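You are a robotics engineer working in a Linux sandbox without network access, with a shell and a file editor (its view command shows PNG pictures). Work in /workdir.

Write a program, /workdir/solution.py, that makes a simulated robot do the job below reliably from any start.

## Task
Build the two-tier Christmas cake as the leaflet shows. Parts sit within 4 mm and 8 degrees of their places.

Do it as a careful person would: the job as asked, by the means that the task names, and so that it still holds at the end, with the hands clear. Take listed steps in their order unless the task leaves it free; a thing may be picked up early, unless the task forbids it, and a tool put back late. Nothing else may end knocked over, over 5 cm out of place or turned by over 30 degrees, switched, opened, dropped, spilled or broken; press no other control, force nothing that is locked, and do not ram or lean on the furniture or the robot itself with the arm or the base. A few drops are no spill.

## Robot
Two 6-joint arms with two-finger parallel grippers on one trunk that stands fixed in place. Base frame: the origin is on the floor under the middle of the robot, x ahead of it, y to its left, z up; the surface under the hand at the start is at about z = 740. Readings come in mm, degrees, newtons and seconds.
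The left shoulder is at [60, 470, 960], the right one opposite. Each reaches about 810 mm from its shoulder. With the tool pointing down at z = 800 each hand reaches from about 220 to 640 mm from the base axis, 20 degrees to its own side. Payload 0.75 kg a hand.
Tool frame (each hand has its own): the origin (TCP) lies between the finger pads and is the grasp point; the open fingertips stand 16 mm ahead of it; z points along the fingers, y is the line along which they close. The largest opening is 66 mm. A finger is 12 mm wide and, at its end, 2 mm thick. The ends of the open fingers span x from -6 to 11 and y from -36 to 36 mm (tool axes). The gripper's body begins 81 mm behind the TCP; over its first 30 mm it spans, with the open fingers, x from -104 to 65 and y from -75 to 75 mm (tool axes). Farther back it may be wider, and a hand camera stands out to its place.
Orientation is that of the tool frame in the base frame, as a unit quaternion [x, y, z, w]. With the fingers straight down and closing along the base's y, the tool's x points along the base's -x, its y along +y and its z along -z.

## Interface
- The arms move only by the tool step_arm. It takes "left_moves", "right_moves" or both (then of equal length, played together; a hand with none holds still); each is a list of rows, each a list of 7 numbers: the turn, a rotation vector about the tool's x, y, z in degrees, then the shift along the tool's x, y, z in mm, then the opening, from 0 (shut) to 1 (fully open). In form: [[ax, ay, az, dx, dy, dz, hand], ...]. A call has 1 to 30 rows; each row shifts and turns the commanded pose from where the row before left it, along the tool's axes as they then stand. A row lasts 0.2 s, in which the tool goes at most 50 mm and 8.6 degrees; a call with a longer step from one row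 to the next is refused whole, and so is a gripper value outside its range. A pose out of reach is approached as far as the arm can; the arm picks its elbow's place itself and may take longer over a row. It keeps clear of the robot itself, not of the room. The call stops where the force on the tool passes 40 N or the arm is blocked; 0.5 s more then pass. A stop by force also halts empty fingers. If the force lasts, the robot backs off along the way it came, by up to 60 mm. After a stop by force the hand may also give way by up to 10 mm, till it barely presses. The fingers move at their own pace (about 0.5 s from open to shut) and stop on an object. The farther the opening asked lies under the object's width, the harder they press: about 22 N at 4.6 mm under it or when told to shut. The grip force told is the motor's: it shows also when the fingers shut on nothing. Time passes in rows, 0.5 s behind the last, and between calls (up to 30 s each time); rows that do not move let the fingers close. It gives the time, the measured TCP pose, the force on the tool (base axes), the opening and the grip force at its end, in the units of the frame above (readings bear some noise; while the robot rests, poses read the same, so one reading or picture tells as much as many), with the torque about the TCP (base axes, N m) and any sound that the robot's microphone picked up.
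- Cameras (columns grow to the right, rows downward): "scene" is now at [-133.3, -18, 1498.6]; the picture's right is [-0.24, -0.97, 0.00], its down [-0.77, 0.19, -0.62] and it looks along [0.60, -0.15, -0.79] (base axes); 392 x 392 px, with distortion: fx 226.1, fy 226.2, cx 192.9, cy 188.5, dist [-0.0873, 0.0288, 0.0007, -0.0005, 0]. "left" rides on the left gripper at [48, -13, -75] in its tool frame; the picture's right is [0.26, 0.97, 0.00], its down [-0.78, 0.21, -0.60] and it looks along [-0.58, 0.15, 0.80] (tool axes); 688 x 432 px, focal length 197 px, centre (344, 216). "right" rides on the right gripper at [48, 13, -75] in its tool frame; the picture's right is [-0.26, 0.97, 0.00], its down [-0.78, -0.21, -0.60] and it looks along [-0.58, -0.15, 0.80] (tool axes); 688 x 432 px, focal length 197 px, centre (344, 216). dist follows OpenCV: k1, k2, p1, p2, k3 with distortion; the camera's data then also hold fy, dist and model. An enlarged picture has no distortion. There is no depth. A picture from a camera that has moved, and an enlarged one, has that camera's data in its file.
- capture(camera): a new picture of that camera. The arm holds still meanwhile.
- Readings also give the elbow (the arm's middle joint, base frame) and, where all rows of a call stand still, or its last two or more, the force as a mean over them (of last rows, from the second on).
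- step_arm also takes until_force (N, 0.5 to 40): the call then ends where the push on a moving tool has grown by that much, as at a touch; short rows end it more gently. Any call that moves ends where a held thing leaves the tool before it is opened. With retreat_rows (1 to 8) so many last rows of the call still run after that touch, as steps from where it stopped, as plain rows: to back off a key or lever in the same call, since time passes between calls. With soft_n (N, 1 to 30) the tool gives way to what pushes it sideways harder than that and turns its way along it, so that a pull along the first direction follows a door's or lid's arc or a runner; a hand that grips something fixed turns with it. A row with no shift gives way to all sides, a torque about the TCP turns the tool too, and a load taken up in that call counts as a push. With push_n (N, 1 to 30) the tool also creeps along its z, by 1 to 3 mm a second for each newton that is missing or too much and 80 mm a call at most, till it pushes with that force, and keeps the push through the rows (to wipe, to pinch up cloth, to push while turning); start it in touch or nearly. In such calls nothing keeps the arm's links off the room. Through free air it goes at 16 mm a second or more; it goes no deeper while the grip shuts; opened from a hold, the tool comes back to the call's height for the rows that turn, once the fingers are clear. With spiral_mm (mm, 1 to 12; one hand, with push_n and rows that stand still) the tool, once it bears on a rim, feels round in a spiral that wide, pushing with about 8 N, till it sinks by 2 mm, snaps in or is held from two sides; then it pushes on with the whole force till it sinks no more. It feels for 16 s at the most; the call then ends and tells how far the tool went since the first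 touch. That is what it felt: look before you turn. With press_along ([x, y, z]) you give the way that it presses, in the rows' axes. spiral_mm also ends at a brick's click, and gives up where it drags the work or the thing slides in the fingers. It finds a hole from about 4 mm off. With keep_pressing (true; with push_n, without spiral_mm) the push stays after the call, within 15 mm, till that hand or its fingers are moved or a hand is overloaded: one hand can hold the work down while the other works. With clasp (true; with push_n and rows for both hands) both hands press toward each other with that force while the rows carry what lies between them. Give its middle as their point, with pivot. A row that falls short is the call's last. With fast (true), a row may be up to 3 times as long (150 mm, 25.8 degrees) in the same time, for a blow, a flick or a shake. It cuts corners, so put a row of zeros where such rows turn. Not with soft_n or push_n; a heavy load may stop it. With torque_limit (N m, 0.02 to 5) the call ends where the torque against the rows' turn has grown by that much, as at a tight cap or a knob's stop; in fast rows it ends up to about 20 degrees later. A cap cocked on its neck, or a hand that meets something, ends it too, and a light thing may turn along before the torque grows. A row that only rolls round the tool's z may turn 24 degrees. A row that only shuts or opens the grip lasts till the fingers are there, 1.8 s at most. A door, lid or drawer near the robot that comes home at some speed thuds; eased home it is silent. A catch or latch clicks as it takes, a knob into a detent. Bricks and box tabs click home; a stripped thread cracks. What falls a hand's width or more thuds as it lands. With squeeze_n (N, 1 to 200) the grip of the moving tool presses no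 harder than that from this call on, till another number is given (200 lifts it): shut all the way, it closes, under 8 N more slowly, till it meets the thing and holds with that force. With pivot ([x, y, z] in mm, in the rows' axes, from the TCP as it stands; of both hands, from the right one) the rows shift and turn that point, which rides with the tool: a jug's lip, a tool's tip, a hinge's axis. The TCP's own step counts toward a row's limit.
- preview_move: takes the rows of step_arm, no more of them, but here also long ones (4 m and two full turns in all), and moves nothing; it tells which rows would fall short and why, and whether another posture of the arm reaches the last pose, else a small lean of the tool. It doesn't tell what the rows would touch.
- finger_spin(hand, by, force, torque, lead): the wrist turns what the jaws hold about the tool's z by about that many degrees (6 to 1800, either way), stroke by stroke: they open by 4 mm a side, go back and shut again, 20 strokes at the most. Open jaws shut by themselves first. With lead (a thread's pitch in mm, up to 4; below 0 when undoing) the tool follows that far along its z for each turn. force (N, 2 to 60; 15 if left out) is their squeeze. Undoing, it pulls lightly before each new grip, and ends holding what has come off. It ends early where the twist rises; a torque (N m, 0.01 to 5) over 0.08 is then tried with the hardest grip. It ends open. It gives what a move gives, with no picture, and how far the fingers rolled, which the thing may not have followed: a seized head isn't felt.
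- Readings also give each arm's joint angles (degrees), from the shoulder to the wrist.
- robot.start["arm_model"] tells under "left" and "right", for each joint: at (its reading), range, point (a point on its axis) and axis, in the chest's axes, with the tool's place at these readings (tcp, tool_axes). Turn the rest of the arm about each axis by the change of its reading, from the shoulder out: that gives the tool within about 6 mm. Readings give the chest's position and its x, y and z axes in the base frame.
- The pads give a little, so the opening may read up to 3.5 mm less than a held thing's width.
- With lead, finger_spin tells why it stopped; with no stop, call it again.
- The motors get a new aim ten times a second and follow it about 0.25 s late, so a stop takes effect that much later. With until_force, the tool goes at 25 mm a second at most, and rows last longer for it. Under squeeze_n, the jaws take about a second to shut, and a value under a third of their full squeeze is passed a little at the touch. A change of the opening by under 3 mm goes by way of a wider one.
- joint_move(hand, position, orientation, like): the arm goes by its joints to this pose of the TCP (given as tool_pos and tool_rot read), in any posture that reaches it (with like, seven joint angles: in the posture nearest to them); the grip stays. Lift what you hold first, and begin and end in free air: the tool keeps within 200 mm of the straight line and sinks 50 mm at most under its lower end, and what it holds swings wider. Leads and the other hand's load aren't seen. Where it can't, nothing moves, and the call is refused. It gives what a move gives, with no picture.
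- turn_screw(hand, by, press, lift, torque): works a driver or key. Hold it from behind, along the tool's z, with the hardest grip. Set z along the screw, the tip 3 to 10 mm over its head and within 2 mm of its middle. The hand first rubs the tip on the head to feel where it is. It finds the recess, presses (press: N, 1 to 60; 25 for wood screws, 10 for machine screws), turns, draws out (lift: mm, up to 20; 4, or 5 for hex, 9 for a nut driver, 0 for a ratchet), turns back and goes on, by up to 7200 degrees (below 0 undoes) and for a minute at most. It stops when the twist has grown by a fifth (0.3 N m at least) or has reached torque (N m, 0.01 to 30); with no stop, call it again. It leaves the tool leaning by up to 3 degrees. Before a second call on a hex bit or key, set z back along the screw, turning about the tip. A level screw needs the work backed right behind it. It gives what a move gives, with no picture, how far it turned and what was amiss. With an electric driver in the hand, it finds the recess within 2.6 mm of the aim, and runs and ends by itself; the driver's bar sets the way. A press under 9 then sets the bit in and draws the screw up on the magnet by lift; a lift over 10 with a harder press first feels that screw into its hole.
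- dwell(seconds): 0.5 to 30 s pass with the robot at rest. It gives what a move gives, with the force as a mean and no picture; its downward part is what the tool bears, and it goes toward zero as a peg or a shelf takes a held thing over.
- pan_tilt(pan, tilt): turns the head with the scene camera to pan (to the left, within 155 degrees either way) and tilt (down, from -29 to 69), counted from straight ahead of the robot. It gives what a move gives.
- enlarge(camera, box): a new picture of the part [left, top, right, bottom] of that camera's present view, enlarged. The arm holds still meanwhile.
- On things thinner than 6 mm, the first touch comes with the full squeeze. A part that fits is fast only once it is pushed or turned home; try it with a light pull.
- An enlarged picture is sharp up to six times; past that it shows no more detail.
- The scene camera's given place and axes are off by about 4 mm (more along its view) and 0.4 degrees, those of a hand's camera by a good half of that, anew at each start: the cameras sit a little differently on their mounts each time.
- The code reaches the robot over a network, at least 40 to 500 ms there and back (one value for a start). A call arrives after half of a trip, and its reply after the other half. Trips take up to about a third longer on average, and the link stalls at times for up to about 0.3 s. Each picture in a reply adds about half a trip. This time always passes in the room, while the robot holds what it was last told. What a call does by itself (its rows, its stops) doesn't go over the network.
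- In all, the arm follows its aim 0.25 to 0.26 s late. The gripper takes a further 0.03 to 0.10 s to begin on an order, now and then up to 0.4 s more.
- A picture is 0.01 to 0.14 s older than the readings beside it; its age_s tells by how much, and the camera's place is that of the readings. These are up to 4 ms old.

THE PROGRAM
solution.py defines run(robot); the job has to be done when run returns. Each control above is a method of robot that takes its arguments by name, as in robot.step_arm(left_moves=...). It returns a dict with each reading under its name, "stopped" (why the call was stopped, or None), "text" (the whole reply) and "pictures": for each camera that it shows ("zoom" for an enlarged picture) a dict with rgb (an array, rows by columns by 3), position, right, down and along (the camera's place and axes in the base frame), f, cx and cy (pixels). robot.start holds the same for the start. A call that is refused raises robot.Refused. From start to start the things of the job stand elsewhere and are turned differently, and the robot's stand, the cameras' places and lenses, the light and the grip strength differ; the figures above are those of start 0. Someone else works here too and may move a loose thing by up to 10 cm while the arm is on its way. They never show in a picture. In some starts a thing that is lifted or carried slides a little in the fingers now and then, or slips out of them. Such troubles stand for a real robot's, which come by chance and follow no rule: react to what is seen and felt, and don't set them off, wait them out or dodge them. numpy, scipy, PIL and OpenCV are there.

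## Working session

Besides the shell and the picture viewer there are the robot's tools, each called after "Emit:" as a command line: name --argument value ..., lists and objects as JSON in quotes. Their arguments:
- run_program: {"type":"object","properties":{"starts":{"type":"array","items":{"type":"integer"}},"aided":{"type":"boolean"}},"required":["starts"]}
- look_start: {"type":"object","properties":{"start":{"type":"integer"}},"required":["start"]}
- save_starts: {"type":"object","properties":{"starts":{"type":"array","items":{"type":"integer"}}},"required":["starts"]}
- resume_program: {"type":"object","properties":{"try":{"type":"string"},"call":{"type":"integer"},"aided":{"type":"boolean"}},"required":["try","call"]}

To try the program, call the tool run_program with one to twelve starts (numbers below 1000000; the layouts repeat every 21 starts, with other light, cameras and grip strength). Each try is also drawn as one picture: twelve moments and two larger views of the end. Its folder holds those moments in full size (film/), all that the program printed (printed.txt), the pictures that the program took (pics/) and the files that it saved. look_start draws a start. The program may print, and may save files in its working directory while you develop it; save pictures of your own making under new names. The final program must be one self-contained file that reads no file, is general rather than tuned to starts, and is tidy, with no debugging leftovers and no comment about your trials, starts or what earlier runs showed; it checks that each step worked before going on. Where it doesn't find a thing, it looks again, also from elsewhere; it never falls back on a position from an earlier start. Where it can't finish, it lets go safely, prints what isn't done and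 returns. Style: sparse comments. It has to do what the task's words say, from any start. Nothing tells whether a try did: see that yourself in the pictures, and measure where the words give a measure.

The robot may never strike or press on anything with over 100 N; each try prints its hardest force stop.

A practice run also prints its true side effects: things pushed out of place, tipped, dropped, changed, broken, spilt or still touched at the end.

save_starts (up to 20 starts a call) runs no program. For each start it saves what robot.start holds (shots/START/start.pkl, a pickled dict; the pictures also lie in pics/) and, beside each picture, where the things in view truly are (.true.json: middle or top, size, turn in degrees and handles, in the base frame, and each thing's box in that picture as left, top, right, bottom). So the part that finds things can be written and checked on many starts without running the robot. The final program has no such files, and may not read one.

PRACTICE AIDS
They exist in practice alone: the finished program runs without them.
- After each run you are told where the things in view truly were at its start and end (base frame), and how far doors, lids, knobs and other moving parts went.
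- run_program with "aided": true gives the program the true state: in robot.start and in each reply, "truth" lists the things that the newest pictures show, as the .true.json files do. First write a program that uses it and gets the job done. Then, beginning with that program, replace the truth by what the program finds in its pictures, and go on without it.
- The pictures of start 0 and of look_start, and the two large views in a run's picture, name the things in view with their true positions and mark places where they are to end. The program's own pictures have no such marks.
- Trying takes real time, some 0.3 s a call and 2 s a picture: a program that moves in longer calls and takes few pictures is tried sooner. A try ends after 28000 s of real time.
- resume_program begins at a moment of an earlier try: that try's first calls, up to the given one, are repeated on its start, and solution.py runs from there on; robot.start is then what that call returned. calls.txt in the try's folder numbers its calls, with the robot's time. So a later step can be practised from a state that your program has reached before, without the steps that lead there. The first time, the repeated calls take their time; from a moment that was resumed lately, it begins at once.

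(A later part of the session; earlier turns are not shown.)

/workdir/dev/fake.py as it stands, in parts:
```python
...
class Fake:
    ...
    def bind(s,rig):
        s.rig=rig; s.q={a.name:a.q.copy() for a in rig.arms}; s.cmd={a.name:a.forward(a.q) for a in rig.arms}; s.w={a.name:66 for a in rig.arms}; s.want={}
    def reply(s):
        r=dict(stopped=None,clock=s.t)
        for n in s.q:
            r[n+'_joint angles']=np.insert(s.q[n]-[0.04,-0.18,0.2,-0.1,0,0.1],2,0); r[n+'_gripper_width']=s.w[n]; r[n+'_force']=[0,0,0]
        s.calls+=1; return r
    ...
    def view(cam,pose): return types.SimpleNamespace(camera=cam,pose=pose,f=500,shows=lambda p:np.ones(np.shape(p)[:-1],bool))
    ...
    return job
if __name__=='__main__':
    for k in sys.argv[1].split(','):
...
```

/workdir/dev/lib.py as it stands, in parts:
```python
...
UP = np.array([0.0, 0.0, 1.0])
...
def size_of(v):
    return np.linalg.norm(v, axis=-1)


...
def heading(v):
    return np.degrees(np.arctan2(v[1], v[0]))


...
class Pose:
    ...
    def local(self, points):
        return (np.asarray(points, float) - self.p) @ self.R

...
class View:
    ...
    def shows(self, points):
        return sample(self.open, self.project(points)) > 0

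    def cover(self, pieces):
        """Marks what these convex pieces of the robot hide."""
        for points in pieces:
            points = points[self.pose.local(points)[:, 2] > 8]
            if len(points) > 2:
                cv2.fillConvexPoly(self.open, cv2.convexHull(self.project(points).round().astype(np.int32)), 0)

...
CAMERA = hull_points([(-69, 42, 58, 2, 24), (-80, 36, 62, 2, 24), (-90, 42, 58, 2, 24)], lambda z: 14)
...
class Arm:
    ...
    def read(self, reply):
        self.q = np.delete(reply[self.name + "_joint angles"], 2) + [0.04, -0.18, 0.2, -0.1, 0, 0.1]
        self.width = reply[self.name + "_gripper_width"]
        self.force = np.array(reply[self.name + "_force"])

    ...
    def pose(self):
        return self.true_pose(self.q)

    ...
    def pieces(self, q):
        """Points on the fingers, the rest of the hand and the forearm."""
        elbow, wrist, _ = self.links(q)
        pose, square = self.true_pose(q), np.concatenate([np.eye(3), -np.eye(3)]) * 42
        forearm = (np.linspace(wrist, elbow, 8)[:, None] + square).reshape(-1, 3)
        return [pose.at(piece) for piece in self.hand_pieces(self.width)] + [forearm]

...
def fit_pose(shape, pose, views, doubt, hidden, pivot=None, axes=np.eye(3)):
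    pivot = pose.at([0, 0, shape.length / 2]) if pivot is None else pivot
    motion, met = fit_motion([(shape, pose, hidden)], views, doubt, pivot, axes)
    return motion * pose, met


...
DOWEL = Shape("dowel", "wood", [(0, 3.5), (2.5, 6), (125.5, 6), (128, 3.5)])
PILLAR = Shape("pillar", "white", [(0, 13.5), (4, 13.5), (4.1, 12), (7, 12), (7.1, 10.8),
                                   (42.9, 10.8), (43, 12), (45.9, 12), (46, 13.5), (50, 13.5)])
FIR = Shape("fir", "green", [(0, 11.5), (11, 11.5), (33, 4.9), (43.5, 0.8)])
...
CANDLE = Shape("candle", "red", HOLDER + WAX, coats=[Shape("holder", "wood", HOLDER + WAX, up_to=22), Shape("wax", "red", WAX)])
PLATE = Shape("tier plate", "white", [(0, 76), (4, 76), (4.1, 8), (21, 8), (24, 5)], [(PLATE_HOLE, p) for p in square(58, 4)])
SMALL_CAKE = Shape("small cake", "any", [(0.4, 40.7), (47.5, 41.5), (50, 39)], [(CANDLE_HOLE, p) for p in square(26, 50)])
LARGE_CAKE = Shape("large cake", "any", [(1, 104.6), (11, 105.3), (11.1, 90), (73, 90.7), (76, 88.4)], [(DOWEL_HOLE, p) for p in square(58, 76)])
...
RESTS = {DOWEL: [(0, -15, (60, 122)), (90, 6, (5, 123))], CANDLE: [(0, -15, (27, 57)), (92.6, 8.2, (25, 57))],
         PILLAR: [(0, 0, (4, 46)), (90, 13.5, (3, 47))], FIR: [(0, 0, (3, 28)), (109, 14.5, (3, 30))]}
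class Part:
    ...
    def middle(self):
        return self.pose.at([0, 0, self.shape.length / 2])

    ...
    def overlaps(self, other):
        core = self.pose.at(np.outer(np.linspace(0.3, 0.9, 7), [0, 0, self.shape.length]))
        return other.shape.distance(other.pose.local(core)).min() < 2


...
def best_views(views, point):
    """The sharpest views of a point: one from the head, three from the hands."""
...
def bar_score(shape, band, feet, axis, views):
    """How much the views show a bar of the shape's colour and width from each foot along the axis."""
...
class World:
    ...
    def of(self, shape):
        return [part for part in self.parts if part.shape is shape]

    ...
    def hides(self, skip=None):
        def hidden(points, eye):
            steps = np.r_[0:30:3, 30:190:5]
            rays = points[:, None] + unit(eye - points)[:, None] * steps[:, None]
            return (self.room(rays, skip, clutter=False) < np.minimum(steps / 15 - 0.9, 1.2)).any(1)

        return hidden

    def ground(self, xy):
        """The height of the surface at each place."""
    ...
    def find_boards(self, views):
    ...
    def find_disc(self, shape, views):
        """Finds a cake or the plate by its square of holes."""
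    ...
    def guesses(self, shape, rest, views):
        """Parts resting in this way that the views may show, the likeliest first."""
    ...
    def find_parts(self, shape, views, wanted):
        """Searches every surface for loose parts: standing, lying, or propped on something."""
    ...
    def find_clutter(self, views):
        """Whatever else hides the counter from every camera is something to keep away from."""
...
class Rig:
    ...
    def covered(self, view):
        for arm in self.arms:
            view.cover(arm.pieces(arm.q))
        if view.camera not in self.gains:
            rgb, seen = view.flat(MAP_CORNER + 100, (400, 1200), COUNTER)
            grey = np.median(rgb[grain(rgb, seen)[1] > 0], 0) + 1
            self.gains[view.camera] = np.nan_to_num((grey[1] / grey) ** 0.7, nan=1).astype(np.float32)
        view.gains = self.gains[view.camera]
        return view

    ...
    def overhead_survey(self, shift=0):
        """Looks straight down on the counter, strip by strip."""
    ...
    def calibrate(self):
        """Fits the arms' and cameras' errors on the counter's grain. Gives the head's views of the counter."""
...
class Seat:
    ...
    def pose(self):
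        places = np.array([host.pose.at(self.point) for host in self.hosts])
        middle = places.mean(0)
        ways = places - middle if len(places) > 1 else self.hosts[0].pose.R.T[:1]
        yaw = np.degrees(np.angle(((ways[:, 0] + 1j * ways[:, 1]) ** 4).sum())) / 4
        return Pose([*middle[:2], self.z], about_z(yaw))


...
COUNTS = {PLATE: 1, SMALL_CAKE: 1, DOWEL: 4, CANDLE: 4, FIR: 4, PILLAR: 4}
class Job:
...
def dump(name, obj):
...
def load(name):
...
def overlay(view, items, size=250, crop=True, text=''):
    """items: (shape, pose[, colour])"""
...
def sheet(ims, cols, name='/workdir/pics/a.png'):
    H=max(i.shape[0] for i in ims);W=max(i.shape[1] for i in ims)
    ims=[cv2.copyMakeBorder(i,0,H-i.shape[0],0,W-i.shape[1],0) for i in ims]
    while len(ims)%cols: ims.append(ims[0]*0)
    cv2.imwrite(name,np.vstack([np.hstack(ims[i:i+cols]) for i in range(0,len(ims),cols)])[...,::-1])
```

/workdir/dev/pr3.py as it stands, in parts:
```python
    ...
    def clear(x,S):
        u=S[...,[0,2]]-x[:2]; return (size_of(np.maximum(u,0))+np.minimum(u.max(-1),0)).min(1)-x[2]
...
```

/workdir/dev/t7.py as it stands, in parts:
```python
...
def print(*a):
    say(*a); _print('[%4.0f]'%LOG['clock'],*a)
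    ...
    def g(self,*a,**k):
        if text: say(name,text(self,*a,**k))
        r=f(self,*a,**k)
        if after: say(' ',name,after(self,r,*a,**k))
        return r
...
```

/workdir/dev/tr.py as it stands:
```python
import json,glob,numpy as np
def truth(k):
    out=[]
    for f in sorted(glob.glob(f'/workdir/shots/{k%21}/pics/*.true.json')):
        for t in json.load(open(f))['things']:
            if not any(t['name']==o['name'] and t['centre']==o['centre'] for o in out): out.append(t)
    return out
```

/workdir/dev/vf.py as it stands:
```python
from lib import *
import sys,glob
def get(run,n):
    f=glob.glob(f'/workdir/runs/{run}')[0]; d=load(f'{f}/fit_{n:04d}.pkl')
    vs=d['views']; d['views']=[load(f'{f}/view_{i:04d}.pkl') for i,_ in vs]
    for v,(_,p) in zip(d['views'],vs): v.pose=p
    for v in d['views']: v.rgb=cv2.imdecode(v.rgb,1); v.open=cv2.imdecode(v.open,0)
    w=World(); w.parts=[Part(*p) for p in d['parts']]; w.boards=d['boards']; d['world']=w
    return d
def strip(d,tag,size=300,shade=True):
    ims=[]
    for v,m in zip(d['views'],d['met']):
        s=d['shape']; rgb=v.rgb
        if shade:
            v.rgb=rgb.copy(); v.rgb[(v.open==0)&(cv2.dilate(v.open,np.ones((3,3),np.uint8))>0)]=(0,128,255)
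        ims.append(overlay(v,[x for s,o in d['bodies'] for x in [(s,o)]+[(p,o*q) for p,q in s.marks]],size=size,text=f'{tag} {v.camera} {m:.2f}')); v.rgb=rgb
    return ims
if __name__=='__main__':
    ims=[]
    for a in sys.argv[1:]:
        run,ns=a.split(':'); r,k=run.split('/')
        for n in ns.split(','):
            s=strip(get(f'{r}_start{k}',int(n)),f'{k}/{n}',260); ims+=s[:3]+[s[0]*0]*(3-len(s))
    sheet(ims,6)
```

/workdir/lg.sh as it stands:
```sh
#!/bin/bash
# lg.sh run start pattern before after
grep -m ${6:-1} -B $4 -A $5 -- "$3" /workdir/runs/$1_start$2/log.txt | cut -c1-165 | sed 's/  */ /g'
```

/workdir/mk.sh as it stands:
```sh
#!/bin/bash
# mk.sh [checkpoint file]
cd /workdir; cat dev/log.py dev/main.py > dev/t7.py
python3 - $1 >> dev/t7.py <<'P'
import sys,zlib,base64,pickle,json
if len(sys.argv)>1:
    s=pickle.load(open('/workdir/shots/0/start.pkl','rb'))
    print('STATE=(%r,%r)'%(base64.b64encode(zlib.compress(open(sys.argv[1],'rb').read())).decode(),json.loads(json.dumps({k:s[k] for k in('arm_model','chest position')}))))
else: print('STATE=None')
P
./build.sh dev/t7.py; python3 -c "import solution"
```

```bash
cd /workdir && for k in 2 3 12 20; do echo "== $k"; grep -B7 "is not where it was" runs/020_start$k/log.txt | grep "take\|fit\|trying" | cut -c1-140 | sed 's/  */ /g; s/rot \[[^]]*\]//' | head -24; done
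```

```text
== 2
[ 569] fit 229 pillar [ 577.7 -116.2 817. ] d [-0. -1.6 -0.4]  tilt 0.3 met [0.54 0.41 0.24]
[ 569] take pillar tilt 0 left h20 lean45 az30 c0.0 at [516. 146. 758.]
[ 592] fit 230 pillar [516.1 145.9 758.1] d [0. 0. 0.]  tilt 0.1 met [nan nan]
[ 592] trying again: a pillar is not where it was
[ 702] fit 266 pillar [ 586.5 -198.5 816.2] d [ 0.6 -0.3 0.2]  tilt 0.2 met [0.56 0.68 0.64]
[ 702] take pillar tilt 0 left h20 lean52 az40 c0.2 at [611. 237. 740.]
[ 718] fit 267 pillar [610.7 236.6 740. ] d [0. 0. 0.]  tilt 0.0 met [nan nan]
[ 718] trying again: a pillar is not where it was
[ 824] fit 305 pillar [ 495.5 -125.6 816.8] d [-0.9 0.4 -0.4]  tilt 0.5 met [0.58 0.4 0.31]
[ 824] take pillar tilt 0 left h20 lean45 az10 c0.0 at [669. 201. 740.]
[ 841] fit 306 pillar [668.7 200.8 740.1] d [-0. -0. -0.]  tilt 0.0 met [nan nan]
[ 841] trying again: a pillar is not where it was
[ 880] take pillar tilt 0 left h20 lean52 az10 c0.4 at [669. 201. 740.]
[ 895] fit 307 pillar [668.6 200.8 740.1] d [0. 0. 0.]  tilt 0.0 met [nan nan]
[ 895] trying again: a pillar is not where it was
[ 951] fit 308 pillar [668.5 201. 740.1] d [-0.2 0.2 -0. ]  tilt 0.0 met [ nan 0.83]
[ 959] fit 309 pillar [668.6 200.8 740.1] d [ 0.1 -0.2 0. ]  tilt 0.0 met [nan nan]
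[ 965] trying again: a pillar is not where it was
== 3
[ 398] fit 107 dowel [599.5 106.5 743.1] d [ 0.2 -0.4 -0. ]  tilt 0.1 met [0.72 nan]
[ 407] fit 108 dowel [599.5 106.3 743.1] d [-0. -0.1 -0. ]  tilt 0.0 met [nan nan]
[ 413] trying again: a dowel is not where it was
[ 804] fit 266 pillar [ 618.3 -252.1 816.9] d [ 1.2 -0.7 -0.2]  tilt 1.1 met [0.54 0.67 0.55]
[ 804] take pillar tilt 0 left h20 lean45 az0 c0.4 at [676. 159. 740.]
[ 820] fit 267 pillar [676.4 158.2 739.9] d [ 0.2 -0.8 0. ]  tilt 0.0 met [nan nan]
[ 820] trying again: a pillar is not where it was
[ 864] take pillar tilt 0 left h22 lean45 az0 c1.1 at [536. 206. 740.]
[ 878] fit 268 pillar [535.8 205.5 740.1] d [-0.1 -0.5 -0. ]  tilt 0.1 met [0.92 nan]
[ 882] fit 269 pillar [535.8 205.5 740.1] d [0. 0. 0.]  tilt 0.1 met [nan nan]
[ 889] trying again: a pillar is not where it was
[ 931] take pillar tilt 0 left h17 lean30 az70 c0.5 at [536. 206. 740.]
[ 946] fit 270 pillar [536. 206.1 740.1] d [ 0. 0.2 -0. ]  tilt 0.1 met [ nan 0.94]
[ 951] fit 271 pillar [536. 206.1 740.1] d [0. 0. 0.]  tilt 0.1 met [nan nan]
[ 958] trying again: a pillar is not where it was
[1000] take pillar tilt 0 left h20 lean52 az0 c0.6 at [676. 159. 740.]
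[1017] fit 272 pillar [676.4 158.2 739.9] d [ 0.3 -0.8 0. ]  tilt 0.0 met [nan nan]
[1017] trying again: a pillar is not where it was
== 12
[ 194] take dowel tilt 0 right h90 lean45 az10 c0.0 at [551. 2. 743.]
[ 233] fit 1 dowel [551.4 2.2 743. ] d [-0. 0.3 0. ]  tilt 0.2 met [ nan 0.32]
[ 233] trying again: a dowel is not where it was
[ 624] fit 217 pillar [ 542.8 -119.5 816.1] d [-0.6 0.8 0.2]  tilt 0.3 met [0.52 0.51 0.33]
[ 624] take pillar tilt 0 right h20 lean52 az0 c0.8 at [406. -4. 758.]
[ 644] fit 218 pillar [406.1 -3.7 758.1] d [0. 0. 0.]  tilt 0.0 met [nan nan]
[ 644] trying again: a pillar is not where it was
[ 824] fit 316 pillar [ 461. -126.8 816.7] d [0.3 0.8 0.1]  tilt 0.4 met [0.52 0.58 0.16]
[ 824] take pillar tilt 0 right h22 lean45 az0 c0.0 at [406. -4. 758.]
[ 844] fit 317 pillar [405.9 -3.6 758.1] d [0. 0. 0.]  tilt 0.0 met [nan nan]
[ 844] trying again: a pillar is not where it was
[ 879] take pillar tilt 0 right h20 lean45 az10 c1.5 at [406. -4. 758.]
[ 893] fit 318 pillar [406. -3.3 758.1] d [0.1 0.3 0. ]  tilt 0.0 met [nan nan]
[ 893] trying again: a pillar is not where it was
[ 928] take pillar tilt 0 right h22 lean52 az0 c0.2 at [406. -4. 758.]
[ 942] fit 319 pillar [406.1 -3.7 758.1] d [0. 0. 0.]  tilt 0.0 met [nan nan]
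[ 942] trying again: a pillar is not where it was
[ 976] take pillar tilt 0 right h25 lean60 az0 c1.8 at [406. -4. 758.]
[ 990] fit 320 pillar [405.9 -3.7 758.2] d [0. 0. 0.]  tilt 0.0 met [nan nan]
[ 990] trying again: a pillar is not where it was
[1024] take pillar tilt 0 right h17 lean30 az10 c0.0 at [406. -4. 758.]
[1037] fit 321 pillar [405.9 -3.9 758.2] d [ 0.1 -0.3 0. ]  tilt 0.0 met [nan nan]
[1037] trying again: a pillar is not where it was
[1071] take pillar tilt 0 right h17 lean38 az-10 c0.1 at [406. -4. 758.]
== 20
[ 521] take pillar tilt 90 right h22 lean90 az4 c10.1 at [ 680. -301. 753.]
[ 542] fit 291 pillar [ 679.3 -300.5 753.4] d [-0.6 0.5 -0.1]  tilt 90.0 met [0.27 0.57]
[ 545] fit 292 pillar [ 679. -300.5 753.3] d [-0.3 0. -0. ]  tilt 90.2 met [0.1 0.47]
[ 550] trying again: a pillar is not where it was
```

```bash
cd /workdir/dev && cat > v20.py <<'P'
from vf import *
import sys
ims=[]
for a in sys.argv[2:]:
    run,ns=a.split(':'); r,k=run.split('/')
    for n in ns.split(','): ims+=strip(get(f'{r}_start{k}',int(n)),f'{k}/{n}',250)
sheet(ims,int(sys.argv[1]))
P
python3 v20.py 6 020/2:230,267,306 020/3:267,269,108 020/12:1,218,321 020/20:291,292
```

```text
(no output)
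```

View /workdir/pics/a.png

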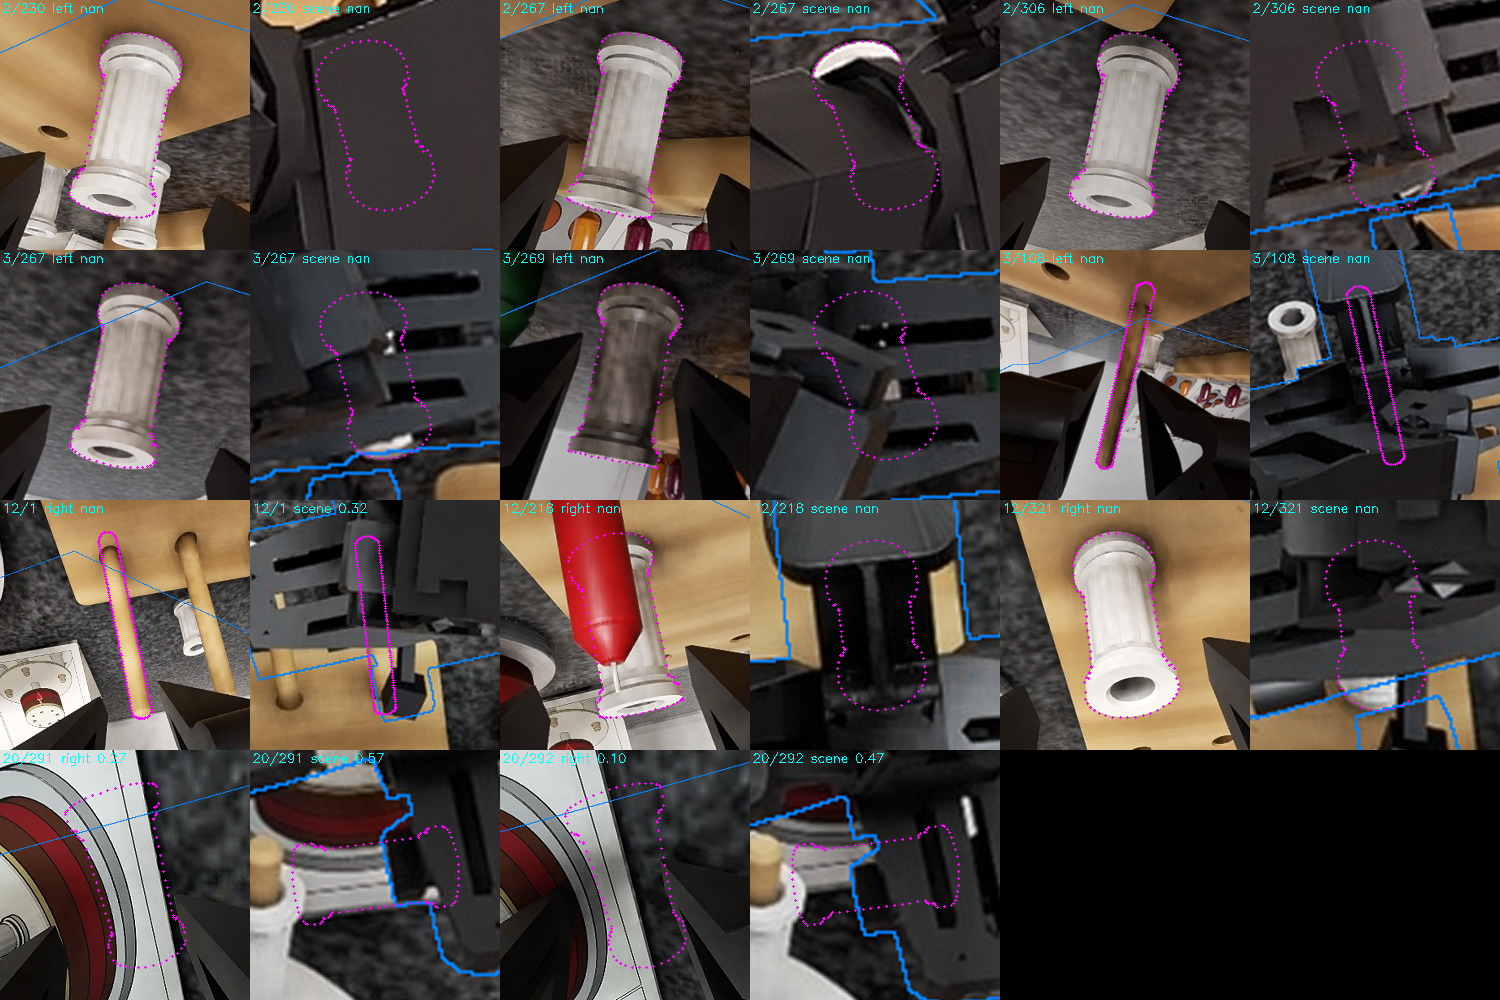

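```bash
cd /workdir/dev && cat > t9.py <<'P'
from lib import *
for k in (2,3,6,8,9,11,12,15,18,20,21,25):
    d=load(f'../runs/020_start{k}/world_1.pkl')
    print(k,[(a.name,int((a.eye.local(CAMERA*[1,a.side,1])[:,2]>8).sum())) for a in d['arms']],[(s.name,len(d['world'].of(s))) for s in COUNTS if len(d['world'].of(s))!=COUNTS[s]])
P
python3 t9.py; cd ..; grep -h "survey" runs/020_start18/log.txt | cut -c1-900 | head -3;  grep -h "survey" runs/020_start20/log.txt | cut -c1-900; grep -A12 "take pillar" runs/020_start25/log.txt | tail -14 | cut -c1-150; ./lg.sh 020 25 "cannot be made" 14 1
```

```text
2 [('left', 7), ('right', 1)] []
3 [('left', 7), ('right', 7)] []
6 [('left', 3), ('right', 0)] [('fir', 3)]
8 [('left', 2), ('right', 3)] []
9 [('left', 3), ('right', 1)] []
11 [('left', 0), ('right', 0)] []
12 [('left', 2), ('right', 6)] [('pillar', 3)]
15 [('left', 1), ('right', 1)] []
18 [('left', 4), ('right', 1)] []
20 [('left', 2), ('right', 8)] []
21 [('left', 1), ('right', 1)] []
25 [('left', 0), ('right', 1)] []
[  96] survey [('large cake', [566, -232, 778], 0), ('tier plate', [517, -554, 770], 0), ('small cake', [388, -228, 765], 0), ('dowel', [596, 2, 807], 0), ('dowel', [597, 54, 807], 0), ('dowel', [677, 61, 746], 90), ('dowel', [678, 3, 746], 90), ('candle', [385, 55, 776], 2), ('candle', [385, -50, 777], 2), ('candle', [385, 107, 776], 3), ('candle', [387, 5, 776], 3), ('fir', [445, 120, 780], 0), ('fir', [564, 8, 780], 0), ('fir', [337, -121, 762], 0), ('fir', [389, 169, 762], 0), ('pillar', [620, 165, 765], 0), ('pillar', [555, 196, 765], 0), ('pillar', [330, 76, 765], 0), ('pillar', [309, -14, 765], 0)]
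[ 328] survey [('large cake', [566, -232, 778], 0), ('tier plate', [517, -554, 770], 0), ('small cake', [388, -229, 765], 0), ('candle', [385, 55, 776], 3), ('candle', [385, -50, 777], 3), ('candle', [385, 107, 777], 3), ('candle', [386, 5, 777], 3), ('fir', [445, 120, 780], 0), ('fir', [563, 8, 780], 0), ('fir', [337, -121, 762], 0), ('fir', [390, 170, 762], 0), ('pillar', [620, 165, 765], 0), ('pillar', [555, 196, 765], 0), ('pillar', [329, 76, 765], 0), ('pillar', [309, -14, 765], 0), ('dowel', [679, -55, 746], 90), ('dowel', [597, -50, 807], 0)]
[ 466] survey [('large cake', [566, -232, 778], 0), ('tier plate', [517, -554, 771], 0), ('small cake', [388, -229, 765], 0), ('candle', [385, 55, 777], 3), ('candle', [384, -50, 777], 3), ('candle', [385, 107, 777], 3), ('candle', [387, 5, 777], 3), ('fir', [445, 120, 780], 0), ('fir', [563, 8, 780], 0), ('fir', [337, -121, 762], 0), ('fir', [390, 169, 762], 0), ('pillar', [620, 165, 765], 0), ('pillar', [555, 196, 765], 0), ('pillar', [329, 76, 765], 0), ('pillar', [309, -14, 765], 0), ('dowel', [679, 119, 746], 90)]
[  80] survey [('large cake', [514, -158, 778], 0), ('tier plate', [508, -445, 770], 0), ('small cake', [294, -195, 765], 0), ('dowel', [548, 53, 807], 0), ('dowel', [548, 157, 807], 0), ('dowel', [548, 105, 807], 0), ('dowel', [547, 1, 807], 0), ('candle', [336, 105, 777], 3), ('candle', [336, 157, 777], 3), ('candle', [338, 55, 776], 3), ('candle', [336, 0, 776], 1), ('fir', [403, 116, 780], 0), ('fir', [492, 40, 780], 0), ('fir', [625, 204, 762], 0), ('fir', [433, 226, 762], 0), ('pillar', [291, 207, 765], 0), ('pillar', [489, 166, 783], 0), ('pillar', [678, -276, 753], 90), ('pillar', [670, -182, 753], 90)]
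[ 578] survey [('large cake', [514, -158, 778], 0), ('tier plate', [508, -445, 770], 0), ('small cake', [294, -195, 765], 0), ('candle', [336, 105, 777], 3), ('candle', [336, 157, 777], 3), ('candle', [338, 55, 777], 3), ('candle', [336, 0, 776], 2), ('fir', [403, 116, 780], 0), ('fir', [492, 40, 780], 0), ('fir', [625, 203, 762], 0), ('fir', [433, 226, 762], 0), ('pillar', [636, 117, 765], 0), ('pillar', [690, -278, 753], 90)]
--
[ 536] take pillar tilt 0 right h32 lean60 az20 c2.0 at [658. -34. 740.]
[ 548]   set_grip right 41 -> 40.7
[ 556]    fit 239 pillar [657.9 -33.9 739.9] d [-0.5 -0.2 -0. ] rot [-0. -0. -0.] tilt 0.0 met [0.04 0.86]
[ 558]   glide right miss [-1.4  0.2 -3.9] force [-2.4 -2.9  0.6] q2 67 q4 20
[ 559]   glide right miss [1.2 2.5 1.5] force [ 4.5  3.5 -1.8] q2 66 q4 20
[ 562]   glide right miss [ 0.3 -1.   0.9] force [-1.2 -1.3  0. ] q2 47 q4 19
[ 562]    fit 240 pillar [657.8 -33.7 739.9] d [-0.1  0.2 -0. ] rot [-0.  0. -0.] tilt 0.0 met [0.07 0.87]
[ 563]   glide right miss [-0.6  2.2  0.9] force [-4.6 -3.2  1.6] q2 46 q4 19
[ 563]    fit 241 pillar [657.8 -33.6 739.9] d [-0.   0.1  0. ] rot [0. 0. 0.] tilt 0.0 met [0.08 1.  ]
[ 565]   set_grip right 0 -> 17.2
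[ 567]    fit 242 pillar (held) [656.2 -31.6 767.1] d [-0.7 -0.2 -1.2] rot [-0.2  0.6  0. ] tilt 0.9 met [0.27 0.44]
[ 567]    fit 243 pillar (held) [659.5 -29.8 772. ] d [2.6 1.6 3.7] rot [ 4.2 -8.5  0.1] tilt 9.4 met [0.26 0.51]
[ 567] put SEAT right h33 lean61 az-60 c0.2 at [ 531. -231.  816.]
[ 562] fit 240 pillar [657.8 -33.7 739.9] d [-0.1 0.2 -0. ] rot [-0. 0. -0.] tilt 0.0 met [0.07 0.87]
[ 563] glide right miss [-0.6 2.2 0.9] force [-4.6 -3.2 1.6] q2 46 q4 19
[ 563] fit 241 pillar [657.8 -33.6 739.9] d [-0. 0.1 0. ] rot [0. 0. 0.] tilt 0.0 met [0.08 1. ]
[ 565] set_grip right 0 -> 17.2
[ 567] fit 242 pillar (held) [656.2 -31.6 767.1] d [-0.7 -0.2 -1.2] rot [-0.2 0.6 0. ] tilt 0.9 met [0.27 0.44]
[ 567] fit 243 pillar (held) [659.5 -29.8 772. ] d [2.6 1.6 3.7] rot [ 4.2 -8.5 0.1] tilt 9.4 met [0.26 0.51]
[ 567] put SEAT right h33 lean61 az-60 c0.2 at [ 531. -231. 816.]
[ 573] watch 0
[ 573] st 244 ['r', 's'] d [ 0.1 0.3 -0. ] yaw -0.0 met [0.77 0.78]
[ 573] st 245 ['r', 's'] d [-0. 0.9 0.1] yaw 0.2 met [0.78 0.77]
[ 573] st 246 ['r'] d [-0.4 1.3 0.2] yaw 0.1 met [0.77]
[ 573] st 247 ['s'] d [0.2 0.4 0. ] yaw 0.0 met [0.8]
[ 573] fit 248 pillar (held) [ 527. -227.4 887.6] d [-1.1 0.6 -1.5] rot [-0.1 0.5 0. ] tilt 1.9 met [0.27 nan]
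[ 573] fit 249 pillar (held) [ 525.1 -223. 901.6] d [-3. 5.1 12.5] rot [ 9.5 6.2 -0.1] tilt 12.5 met [0.37 nan]
[ 573] trying again: the pillar cannot be made out in the fingers
[ 576] set_grip right 0 -> 17.2
```

```bash
cd /workdir; for k in 8 9 15 20; do echo == $k; ./lg.sh 020 $k "no free way" 4 6 2| grep -v " st "; done
```

```text
== 8
[1150] fit 513 fir [310.9 -62.7 742. ] d [-0.1 -0.1 -0. ] rot [-0. -0. -0.] tilt 0.5 met [0.63 0.7 ]
[1153] set_grip right 0 -> 15.3
[1155] fit 514 fir (held) [315.1 -61.8 771. ] d [-0.5 0.6 -7.3] rot [0.9 0.9 0. ] tilt 1.1 met [0.92 0.84]
[1155] put SEAT right h28 lean49 az-51 c0.3 at [ 532. -164. 870.]
[1155] trying again: no free way for the right arm
[1161] set_grip right 0 -> 15.3
[1163] put SEAT right h28 lean49 az-51 c0.3 at [ 532. -164. 870.]
[1182] watch 1
== 9
[1143] fit 525 fir [278.3 24.4 740.3] d [-0.1 0.4 0. ] rot [0. 0. 0.] tilt 0.0 met [0.75 0.66]
[1146] set_grip right 0 -> 20.4
[1148] fit 526 fir (held) [277.9 23.7 770.2] d [-0.6 0.5 1. ] rot [ 1.6 1.2 -0. ] tilt 1.8 met [0.91 0.8 ]
[1148] put SEAT right h20 lean-18 az119 c3.2 at [ 565. -194. 870.]
[1148] trying again: no free way for the right arm
[1152] STOPPED stopped in row 1 (right hand): the held thing left the tool; the commanded pose is now the measured one
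[1152] set_grip right 0 -> 0.0
[1191] survey [('large cake', [524, -154, 777], 0), ('candle', [338, 107, 777], 3), ('candle', [340, 57, 777], 3), ('candle', [338, 2, 776], 3), ('candle', [338, 159
[1191] CHECKPOINT 743 seated 11
[1191] take fir tilt 0 right h21 lean30 az120 c0.0 at [269. 101. 740.]
[1200] set_grip right 28 -> 28.1
--
[1221] fit 530 fir [268.6 101.7 740.3] d [-0.2 0. -0. ] rot [-0. 0. -0.] tilt 0.1 met [0.63 0.49]
[1224] set_grip right 0 -> 20.0
[1226] fit 531 fir (held) [270.9 100.9 770.6] d [ 0.2 -1.3 -0.5] rot [-1.2 1.9 -0. ] tilt 1.5 met [0.81 0.78]
[1226] put SEAT right h21 lean30 az113 c3.0 at [ 566. -194. 870.]
[1226] trying again: no free way for the right arm
[1232] set_grip right 0 -> 20.0
[1234] put SEAT right h21 lean30 az113 c3.0 at [ 566. -194. 870.]
[1234] trying again: no free way for the right arm
[1239] set_grip right 0 -> 20.0
[1241] put SEAT right h21 lean30 az113 c3.0 at [ 566. -194. 870.]
[1241] trying again: no free way for the right arm
== 15
[1037] fit 477 fir [287.5 -42.7 740.2] d [-0.1 0.1 0. ] rot [ 0. 0. -0.] tilt 0.0 met [0.82 0.78]
[1040] set_grip right 0 -> 19.8
[1042] fit 478 fir (held) [287.4 -43.4 772.7] d [-0.4 0.2 -1.2] rot [-0.3 0.6 0. ] tilt 0.4 met [0.86 0.9 ]
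[1042] put SEAT right h22 lean50 az112 c4.9 at [ 558. -145. 870.]
[1042] trying again: no free way for the right arm
[1049] set_grip right 0 -> 19.4
[1051] put SEAT right h22 lean50 az112 c4.9 at [ 558. -145. 870.]
[1051] trying again: no free way for the right arm
[1058] set_grip right 0 -> 19.4
[1060] put SEAT right h22 lean50 az112 c4.9 at [ 558. -145. 870.]
[1060] trying again: no free way for the right arm
[1067] set_grip right 0 -> 19.4
[1069] put SEAT right h22 lean50 az112 c4.9 at [ 558. -145. 870.]
[1069] trying again: no free way for the right arm
== 20
[ 661] stands True pillar off [-0.1 0.3 0.3] tilt 0.3
[ 661] CHECKPOINT 507 seated 7
[ 661] take pillar tilt 90 right h22 lean90 az11 c7.9 at [ 685. -254. 753.]
[ 676] set_grip right 31 -> 30.8
[ 676] trying again: no free way for the right arm
[ 676] CHECKPOINT 510 seated 7
[ 676] take pillar tilt 90 right h22 lean-90 az11 c8.0 at [ 685. -254. 753.]
[ 680] set_grip right 31 -> 30.8
[ 680] trying again: no free way for the right arm
[ 680] CHECKPOINT 511 seated 7
[ 680] take pillar tilt 90 right h22 lean90 az11 c7.9 at [ 685. -254. 753.]
[ 685] set_grip right 31 -> 30.8
[ 685] trying again: no free way for the right arm
[ 685] CHECKPOINT 512 seated 7
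[ 685] take pillar tilt 90 right h22 lean-90 az11 c8.0 at [ 685. -254. 753.]
```

```bash
cd /workdir/dev && python3 v20.py 6 020/25:239,241,242,248,249; grep survey ../runs/020_start25/log.txt | cut -c1-900; grep "take pillar\|put \|stands.*pillar" ../runs/020_start25/log.txt | tail -18 | cut -c1-120; python3 -c "
from lib import *
d=load('../runs/020_start25/world_1.pkl'); print([(b.p,heading(b.R[:,0])) for b in d['world'].boards])"
```

```text
[  80] survey [('large cake', [568, -275, 778], 0), ('tier plate', [502, -617, 770], 0), ('small cake', [348, -214, 765], 0), ('dowel', [603, 56, 807], 0), ('dowel', [602, -100, 807], 0), ('dowel', [603, 4, 807], 0), ('dowel', [603, -48, 807], 0), ('candle', [391, 5, 777], 3), ('candle', [391, -100, 776], 2), ('candle', [391, 56, 776], 3), ('candle', [393, -45, 776], 3), ('fir', [605, 139, 762], 0), ('fir', [320, 57, 762], 0), ('fir', [332, 11, 762], 0), ('fir', [460, 111, 762], 0), ('pillar', [416, 112, 765], 0), ('pillar', [329, -103, 765], 0), ('pillar', [554, 32, 783], 0), ('pillar', [658, -34, 765], 0)]
[ 287] put SEAT right h105 lean45 az70 c0.0 at [ 531. -230.  756.]
[ 348] put SEAT right h116 lean61 az100 c0.1 at [ 523. -312.  756.]
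[ 396] take pillar tilt 0 right h17 lean30 az-30 c0.0 at [ 329. -103.  740.]
[ 433] put SEAT right h16 lean30 az-30 c2.3 at [ 613. -238.  816.]
[ 469]   stands True pillar off [ 2.1 -1.1 -0.1] tilt 1.9
[ 469] take pillar tilt 0 right h20 lean45 az30 c0.3 at [554.  32. 758.]
[ 494] put SEAT right h21 lean45 az60 c0.4 at [ 605. -319.  816.]
[ 536]   stands True pillar off [ 1.  -0.1  0.2] tilt 0.5
[ 536] take pillar tilt 0 right h32 lean60 az20 c2.0 at [658. -34. 740.]
[ 567] put SEAT right h33 lean61 az-60 c0.2 at [ 531. -231.  816.]
[ 578] put SEAT right h33 lean61 az-60 c0.2 at [ 531. -231.  816.]
[ 584] put SEAT right h33 lean61 az-60 c0.2 at [ 531. -231.  816.]
[ 591] put SEAT right h33 lean61 az-60 c0.2 at [ 531. -231.  816.]
[ 597] put SEAT right h33 lean61 az-60 c0.2 at [ 531. -231.  816.]
[ 599] put SEAT right h22 lean73 az-59 c0.6 at [ 531. -231.  816.]
[ 607] put SEAT right h22 lean73 az-59 c0.6 at [ 531. -231.  816.]
[ 614] GAVE UP a pillar could not be put in its place
[ 616] put rest right h22 lean73 az-1 c4.3 at [515. -80. 772.]
[(array([498., -22., 740.]), np.float64(0.0)), (array([ 516.9 , -574.94,  740.  ]), np.float64(12.0))]
```

View /workdir/pics/a.png

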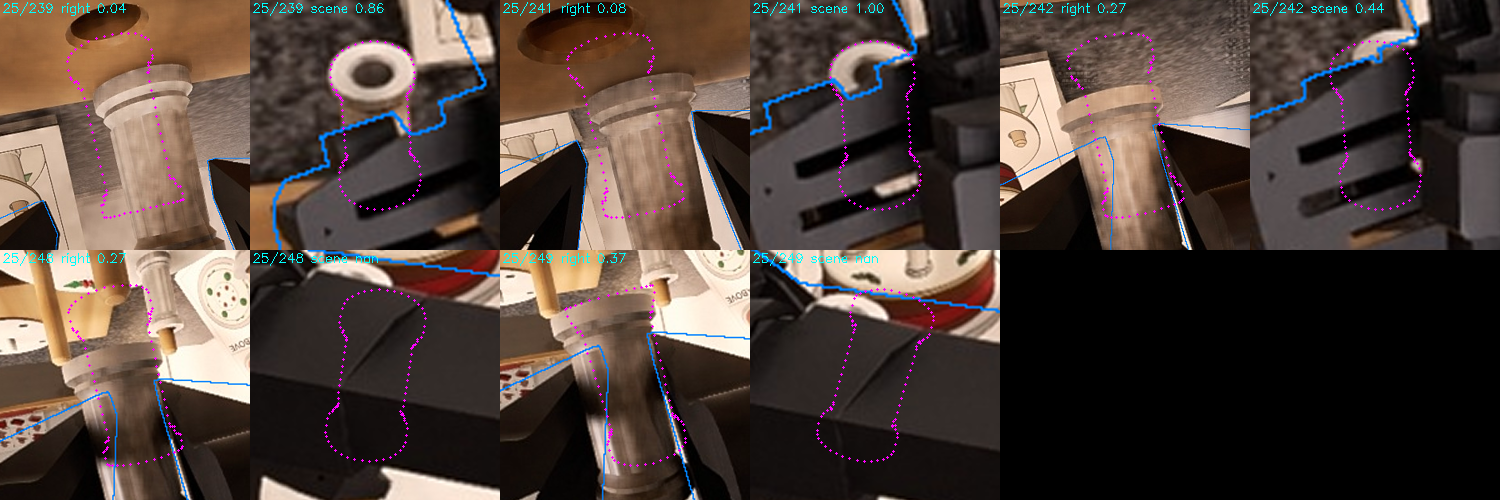

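```bash
cd /workdir; ls runs/020_start25/pics | head -90 | grep png | tr '\n' ' '; cat runs/020_start25/pics/$(ls runs/020_start25/pics | grep json | sed -n 6p); sed -n 1,56p runs/020_start25/calls.txt | tr '\n' ';'; cat dev/fp.py
```

```text
000_left.png 000_right.png 000_scene.png 005_scene.png 006_zoom.png 007_zoom.png 008_zoom.png 009_zoom.png 010_zoom.png 011_zoom.png 012_zoom.png 013_zoom.png 015_left.png 016_right.png 019_left.png 020_right.png 023_left.png 024_right.png 026_left.png 027_right.png 030_left.png 031_right.png 035_left.png 036_right.png 040_left.png 041_right.png 044_left.png 045_right.png 049_zoom.png 050_zoom.png 052_zoom.png 053_zoom.png 056_zoom.png 057_zoom.png 059_zoom.png 060_zoom.png 063_zoom.png 064_zoom.png 069_zoom.png 070_zoom.png 073_right.png 074_zoom.png 075_zoom.png 077_right.png 078_zoom.png {"position": [-129.8, -9.5, 1501.1], "right": [-0.1231, -0.9924, 0.0], "down": [-0.7606, 0.0943, -0.6423], "along": [0.6374, -0.0791, -0.7665], "f": 1025.4, "cx": -217.3, "cy": 323.6, "age_s": 0.022}1 2.5 s joint_move;2 4.5 s joint_move;3 5.7 s pan_tilt;4 5.8 s capture;5 6.0 s enlarge;6 6.1 s enlarge;7 6.2 s enlarge;8 6.3 s enlarge;9 6.4 s enlarge;10 6.5 s enlarge;11 6.6 s enlarge;12 6.7 s enlarge;13 9.8 s step_arm;14 9.9 s capture;15 10.8 s capture;16 14.3 s step_arm;17 14.3 s capture;18 14.9 s capture;19 21.0 s step_arm;20 21.0 s capture;21 22.0 s capture;22 25.6 s step_arm;23 25.6 s capture;24 26.4 s capture;25 31.1 s step_arm;26 31.1 s capture;27 32.2 s capture;28 37.5 s step_arm;29 37.6 s capture;30 38.4 s capture;31 45.9 s step_arm;32 46.9 s step_arm;33 46.9 s capture;34 47.9 s capture;35 53.7 s step_arm;36 53.7 s capture;37 54.7 s capture;38 58.7 s step_arm;39 65.0 s step_arm;40 65.0 s enlarge;41 65.1 s enlarge;42 67.7 s step_arm;43 67.8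 s enlarge;44 67.9 s enlarge;45 70.5 s step_arm;46 70.6 s enlarge;47 70.7 s enlarge;48 73.3 s step_arm;49 73.4 s enlarge;50 73.5 s enlarge;51 75.9 s step_arm;52 75.9 s enlarge;53 76.0 s enlarge;54 80.3 s step_arm;55 111.2 s step_arm;56 116.9 s step_arm;from lib import *
from tr import truth
import sys
k=int(sys.argv[1]); run=sys.argv[2] if len(sys.argv)>2 else '014'
d=load(f'/workdir/runs/{run}_start{k}/cal.pkl'); views=d['views']
w=World(); t=time.time()
def tick(s):
    global t; print(s,'%.1fs'%(time.time()-t),end='; '); t=time.time()
w.find_boards(views); tick('boards')
for s in (LARGE_CAKE,PLATE,SMALL_CAKE): w.find_disc(s,views); tick(s.name)
Q=[]
for s in (DOWEL,CANDLE,FIR,PILLAR):
    w.find_parts(s,views,4); tick(s.name)
    for q,p in w.fits: p.quality=q
    rej=sorted([(round(float(q),2),p.middle.round().astype(int).tolist(),round(p.tilt)) for q,p in w.fits if p not in w.parts and not any(p.overlaps(o) for o in w.parts)],reverse=True)[:1]
    Q.append((s.name,rej))
del w.fits
w.find_clutter(views); tick('clutter'); print()
T=truth(k); off=w.of(LARGE_CAKE)[0].middle-T[0]['centre']
print('B',len(w.boards),'off',off,'discs',[(p.middle.round().astype(int).tolist()) for p in w.parts[1:3]])
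for name,rej in Q:
    L=[]
    for p in w.parts:
        if p.shape.name==name:
            e=min(size_of(t['centre']+off-p.middle) for t in T if name in t['name'])
            L.append('q%.2f e%.1f t%.0f'%(p.quality,e,p.tilt))
    print(name,L,'rej',rej)
dump(f'/workdir/dev/w{k}.pkl',dict(world=w,arms=d['arms']))
ims=[overlay(v,[(p.shape,p.pose) for p in w.parts],size=330,crop=False) for v in views[8:]]
sheet(ims,3)
```

```bash
cd /workdir && python3 - <<'P'
p='src/f_rig.py'; s=open(p).read()
s=s.replace('''            view.cover(arm.pieces(arm.q))
''','''            view.cover(arm.pieces(arm.q)[:3 if view.camera == arm.name else None])
''')
open(p,'w').write(s)
P
./mk.sh; cd dev; cat > rs.py <<'P'
from fake import *
import glob,json
from PIL import Image
class Replay(Fake):
    def __init__(s,run):
        super().__init__(); s.files=[f for f in sorted(glob.glob(f'{run}/pics/*.png'),key=lambda f:int(os.path.basename(f).split('_')[0])) if '/000_' not in f]
    def pic(s,key):
        f=s.files.pop(0); assert key in f,(key,f); d=json.load(open(f[:-4]+'.json')); d['rgb']=np.array(Image.open(f).convert('RGB')); return dict(pictures={key:d})
    def capture(s,camera): return s.pic(camera)
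    def enlarge(s,camera,box): return s.pic('zoom')
    def pan_tilt(s,**k): return s.reply()
if __name__=='__main__':
  for k in sys.argv[2].split(','):
    run=f'/workdir/runs/{sys.argv[1]}_start{k}'
    f=Replay(run); job=Job(f); f.bind(job.rig)
    views=job.rig.calibrate()+job.rig.overhead_survey()
    dump(run+'/cal.pkl',dict(views=views,arms=job.rig.arms))
P
python3 rs.py 020 2,3,6,8,9,11 & python3 rs.py 020 12,15,18,20,21,25; wait
cat > fp.py <<'P'
from lib import *
import lib
from tr import truth
import sys
Q=[]
_q=World.quality
def quality(s,part,band,views,met):
    q=_q(s,part,band,views,met); Q.append((q,part,met,[v.camera[0] for v in views])); return q
World.quality=quality
def test(run,k):
    d=load(f'/workdir/runs/{run}_start{k}/cal.pkl'); views=d['views']; Q.clear()
    w=World(); t=time.time(); w.find_boards(views)
    for s in (LARGE_CAKE,PLATE,SMALL_CAKE): w.find_disc(s,views)
    for s in (DOWEL,CANDLE,FIR,PILLAR): w.find_parts(s,views,4)
    T=truth(k); off=w.of(LARGE_CAKE)[0].middle-T[0]['centre']; line=f'{run}/{k} B{len(w.boards)} D{sum(bool(p.shape.marks) for p in w.parts)} {time.time()-t:.0f}s'
    for s in (DOWEL,CANDLE,FIR,PILLAR):
        line+=' | '+s.name[0]
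        for q,p,met,c in Q:
            if p.shape is s and p in w.parts:
                e=min(size_of(t['centre']+off-p.middle) for t in T if s.name in t['name'])
                line+=' %.2f'%q+('(e%.0f t%.0f %s %s %s)'%(e,p.tilt,p.middle.round(),''.join(c),met) if (e>6 and s is not CANDLE) or q<0.55 else '')
        rej=[(q,p) for q,p,_,_ in Q if p.shape is s and p not in w.parts and not any(p.overlaps(o) for o in w.parts)]
        if rej: q,p=max(rej,key=lambda r:r[0]); line+=' rej%.2f'%q
    print(line,flush=True)
    w.find_clutter(views); dump(f'/workdir/dev/w{k%21}.pkl',dict(world=w,arms=d['arms']))
    return w,views
if __name__=='__main__':
    for k in sys.argv[2].split(','): w,views=test(sys.argv[1],int(k))
    sheet([overlay(v,[(p.shape,p.pose) for p in w.parts],size=330,crop=False) for v in views[8:]],3)
P
python3 fp.py 020 2,3,6,8,9,11 > /tmp/a & python3 fp.py 020 12,15,18,20,21,25 > /tmp/b; wait; cat /tmp/a /tmp/b
```

```text
calibrated on 16 pictures, misfit 0.18 px
calibrated on 16 pictures, misfit 0.14 px
calibrated on 15 pictures, misfit 0.17 px
calibrated on 15 pictures, misfit 0.16 px
calibrated on 16 pictures, misfit 0.15 px
calibrated on 16 pictures, misfit 0.18 px
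calibrated on 16 pictures, misfit 0.16 px
calibrated on 16 pictures, misfit 0.18 px
calibrated on 16 pictures, misfit 0.15 px
calibrated on 16 pictures, misfit 0.16 px
calibrated on 16 pictures, misfit 0.21 px
calibrated on 16 pictures, misfit 0.14 px
020/2 B2 D3 9s | d 0.82 0.87 0.82 0.82 | c 0.86 0.87 0.85 0.83 | f 0.81 0.87 0.84 0.82 | p 0.87 0.96 0.86 0.89 rej0.11
020/3 B2 D3 40s | d 0.59 0.72 0.76 0.72 rej0.55 | c 0.87 0.84 0.80 0.86 | f 0.93 0.74 0.80 0.69 | p 0.88 0.90 0.94 0.78 rej0.30
020/6 B2 D3 11s | d 0.88 0.91 0.66 0.76 | c 0.81 0.87 0.83 0.87 | f 0.85 0.81 0.81 rej0.16 | p 0.95 0.93 0.86 0.96 rej0.23
020/8 B2 D3 46s | d 0.86 0.60 0.85 0.86 rej0.52 | c 0.82 0.83 0.87 0.84 | f 0.94 0.88 0.79 0.79 | p 0.89 0.89 0.76 0.72 rej0.34
020/9 B2 D3 8s | d 0.74 0.74 0.78 0.75 | c 0.92 0.87 0.88 0.88 | f 0.96 0.80 0.86 0.77 | p 0.93 0.89 0.92 0.85 rej0.27
020/11 B2 D3 8s | d 0.76 0.78 0.79 0.71 rej0.41 | c 0.89 0.80 0.79 0.85 | f 0.97 0.81 0.82 0.94 rej0.29 | p 0.94 0.94 0.82 0.84 rej0.19
020/12 B2 D3 31s | d 0.81 0.81 0.81 0.73 | c 0.84 0.88 0.89 0.82 | f 0.87 0.82 0.78 0.71 rej0.18 | p 0.82 0.78 0.87 0.48(e462 t90 [ 725. -379.  754.] sr [0.39 0.63]) rej0.45
020/15 B2 D3 10s | d 0.73 0.68 0.64 0.80 | c 0.87 0.85 0.88 0.86 | f 0.86 0.84 0.88 0.85 rej0.14 | p 0.88 0.75 0.80 0.84 rej0.29
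020/18 B2 D3 39s | d 0.73 0.73 0.60 0.74 rej0.52 | c 0.86 0.88 0.91 0.86 | f 0.98 0.95 0.85 0.90 | p 0.90 0.94 0.81 0.76
020/20 B2 D3 26s | d 0.82 0.74 0.75 0.69 | c 0.91 0.92 0.84 0.85 | f 0.96 0.75 0.81 0.94 | p 0.81 0.82 0.47(e396 t90 [ 678. -276.  753.] sr [0.53 0.4 ]) rej0.42
020/21 B2 D3 19s | d 0.68 0.74 0.72 0.77 | c 0.86 0.79 0.85 0.85 | f 0.82 0.78 0.82 0.83 rej0.18 | p 0.83 0.81 0.87 0.87 rej0.28
020/25 B2 D3 25s | d 0.82 0.81 0.63 0.83 | c 0.78 0.84 0.84 0.86 | f 0.83 0.84 0.85 0.77 | p 0.79 0.88 0.84 0.55(e29 t0 [658. -34. 765.] slr [0.98 0.14  nan]) rej0.53
```

```bash
cd /workdir/dev && cat > v21.py <<'P'
from lib import *
from tr import truth
import sys
rows=[]
for k,s,xy in ((6,FIR,(659,-50)),(12,PILLAR,(275,129)),(20,PILLAR,(272,40)),(20,PILLAR,(638,118)),(25,PILLAR,(634,-31))):
    views=load(f'/workdir/runs/020_start{k}/cal.pkl')['views']; w=load(f'w{k%21}.pkl')['world']
    T=truth(k); off=w.of(LARGE_CAKE)[0].middle-T[0]['centre']; off[2]=0
    t=min(T,key=lambda t:size_of(np.array(t['centre'][:2])-xy)); pose=Pose(t['centre']+off-UP*s.length/2)
    near=best_views(views,pose.p+UP*20); w.parts=[p for p in w.parts if size_of(p.pose.p-pose.p)>35]
    out,met=fit_pose(s,pose,near,[3,3,.5,.5,.5,.1],w.hides())
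    print(k,t['name'],pose.p.round(),'ground',w.ground(pose.p[None,:2]),met,'q',w.quality(Part(s,out),RESTS[s][0][2],near,met),'bar',bar_score(s,RESTS[s][0][2],out.p[None],UP,views),[round(float(bar_score(s,RESTS[s][0][2],out.p[None],UP,[v])[0]),2) for v in views if v.shows(pose.p+UP*20)])
    G=w.guesses(s,RESTS[s][0],views); print('  rank',[i for i,g in enumerate(G) if size_of(g.pose.p-out.p)<6][:3],len(G))
    ims=[]
    for v,m in zip(near,met):
        v.rgb=v.rgb.copy(); v.rgb[(v.open==0)&(cv2.dilate(v.open,np.ones((3,3),np.uint8))>0)]=(0,128,255)
        ims.append(overlay(v,[(s,out)],size=220,text=f'{k} {v.camera} {m:.2f}'))
    rows+=ims+[ims[0]*0]*(4-len(ims))
sheet(rows,8)
P
python3 v21.py
```

```text
6 sugar fir [661. -47. 740.] ground [740.] [0.77] q 0.17237761815388997 bar [0.] [0.0]
  rank [] 34
12 cake pillar [277. 128. 740.] ground [740.] [0.87 0.86 0.59] q 0.6372353960651376 bar [0.37] [0.29, 0.36, 0.0]
  rank [42, 48, 69] 900
20 cake pillar [269.  39. 740.] ground [740.] [0.85 0.85 0.72] q 0.7503910952412772 bar [0.45] [0.35, 0.44, 0.3]
  rank [27, 29, 59] 900
20 cake pillar [635. 117. 740.] ground [740.] [0.9  0.84 0.91 0.89] q 0.8831607118217346 bar [0.4] [0.0, 0.0, 0.51, 0.46, 0.0]
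  rank [20, 32, 49] 900
25 cake pillar [636. -34. 758.] ground [758.] [0.75] q 0.5080862604962589 bar [0.43] [0.43]
  rank [5, 27, 32] 900
```

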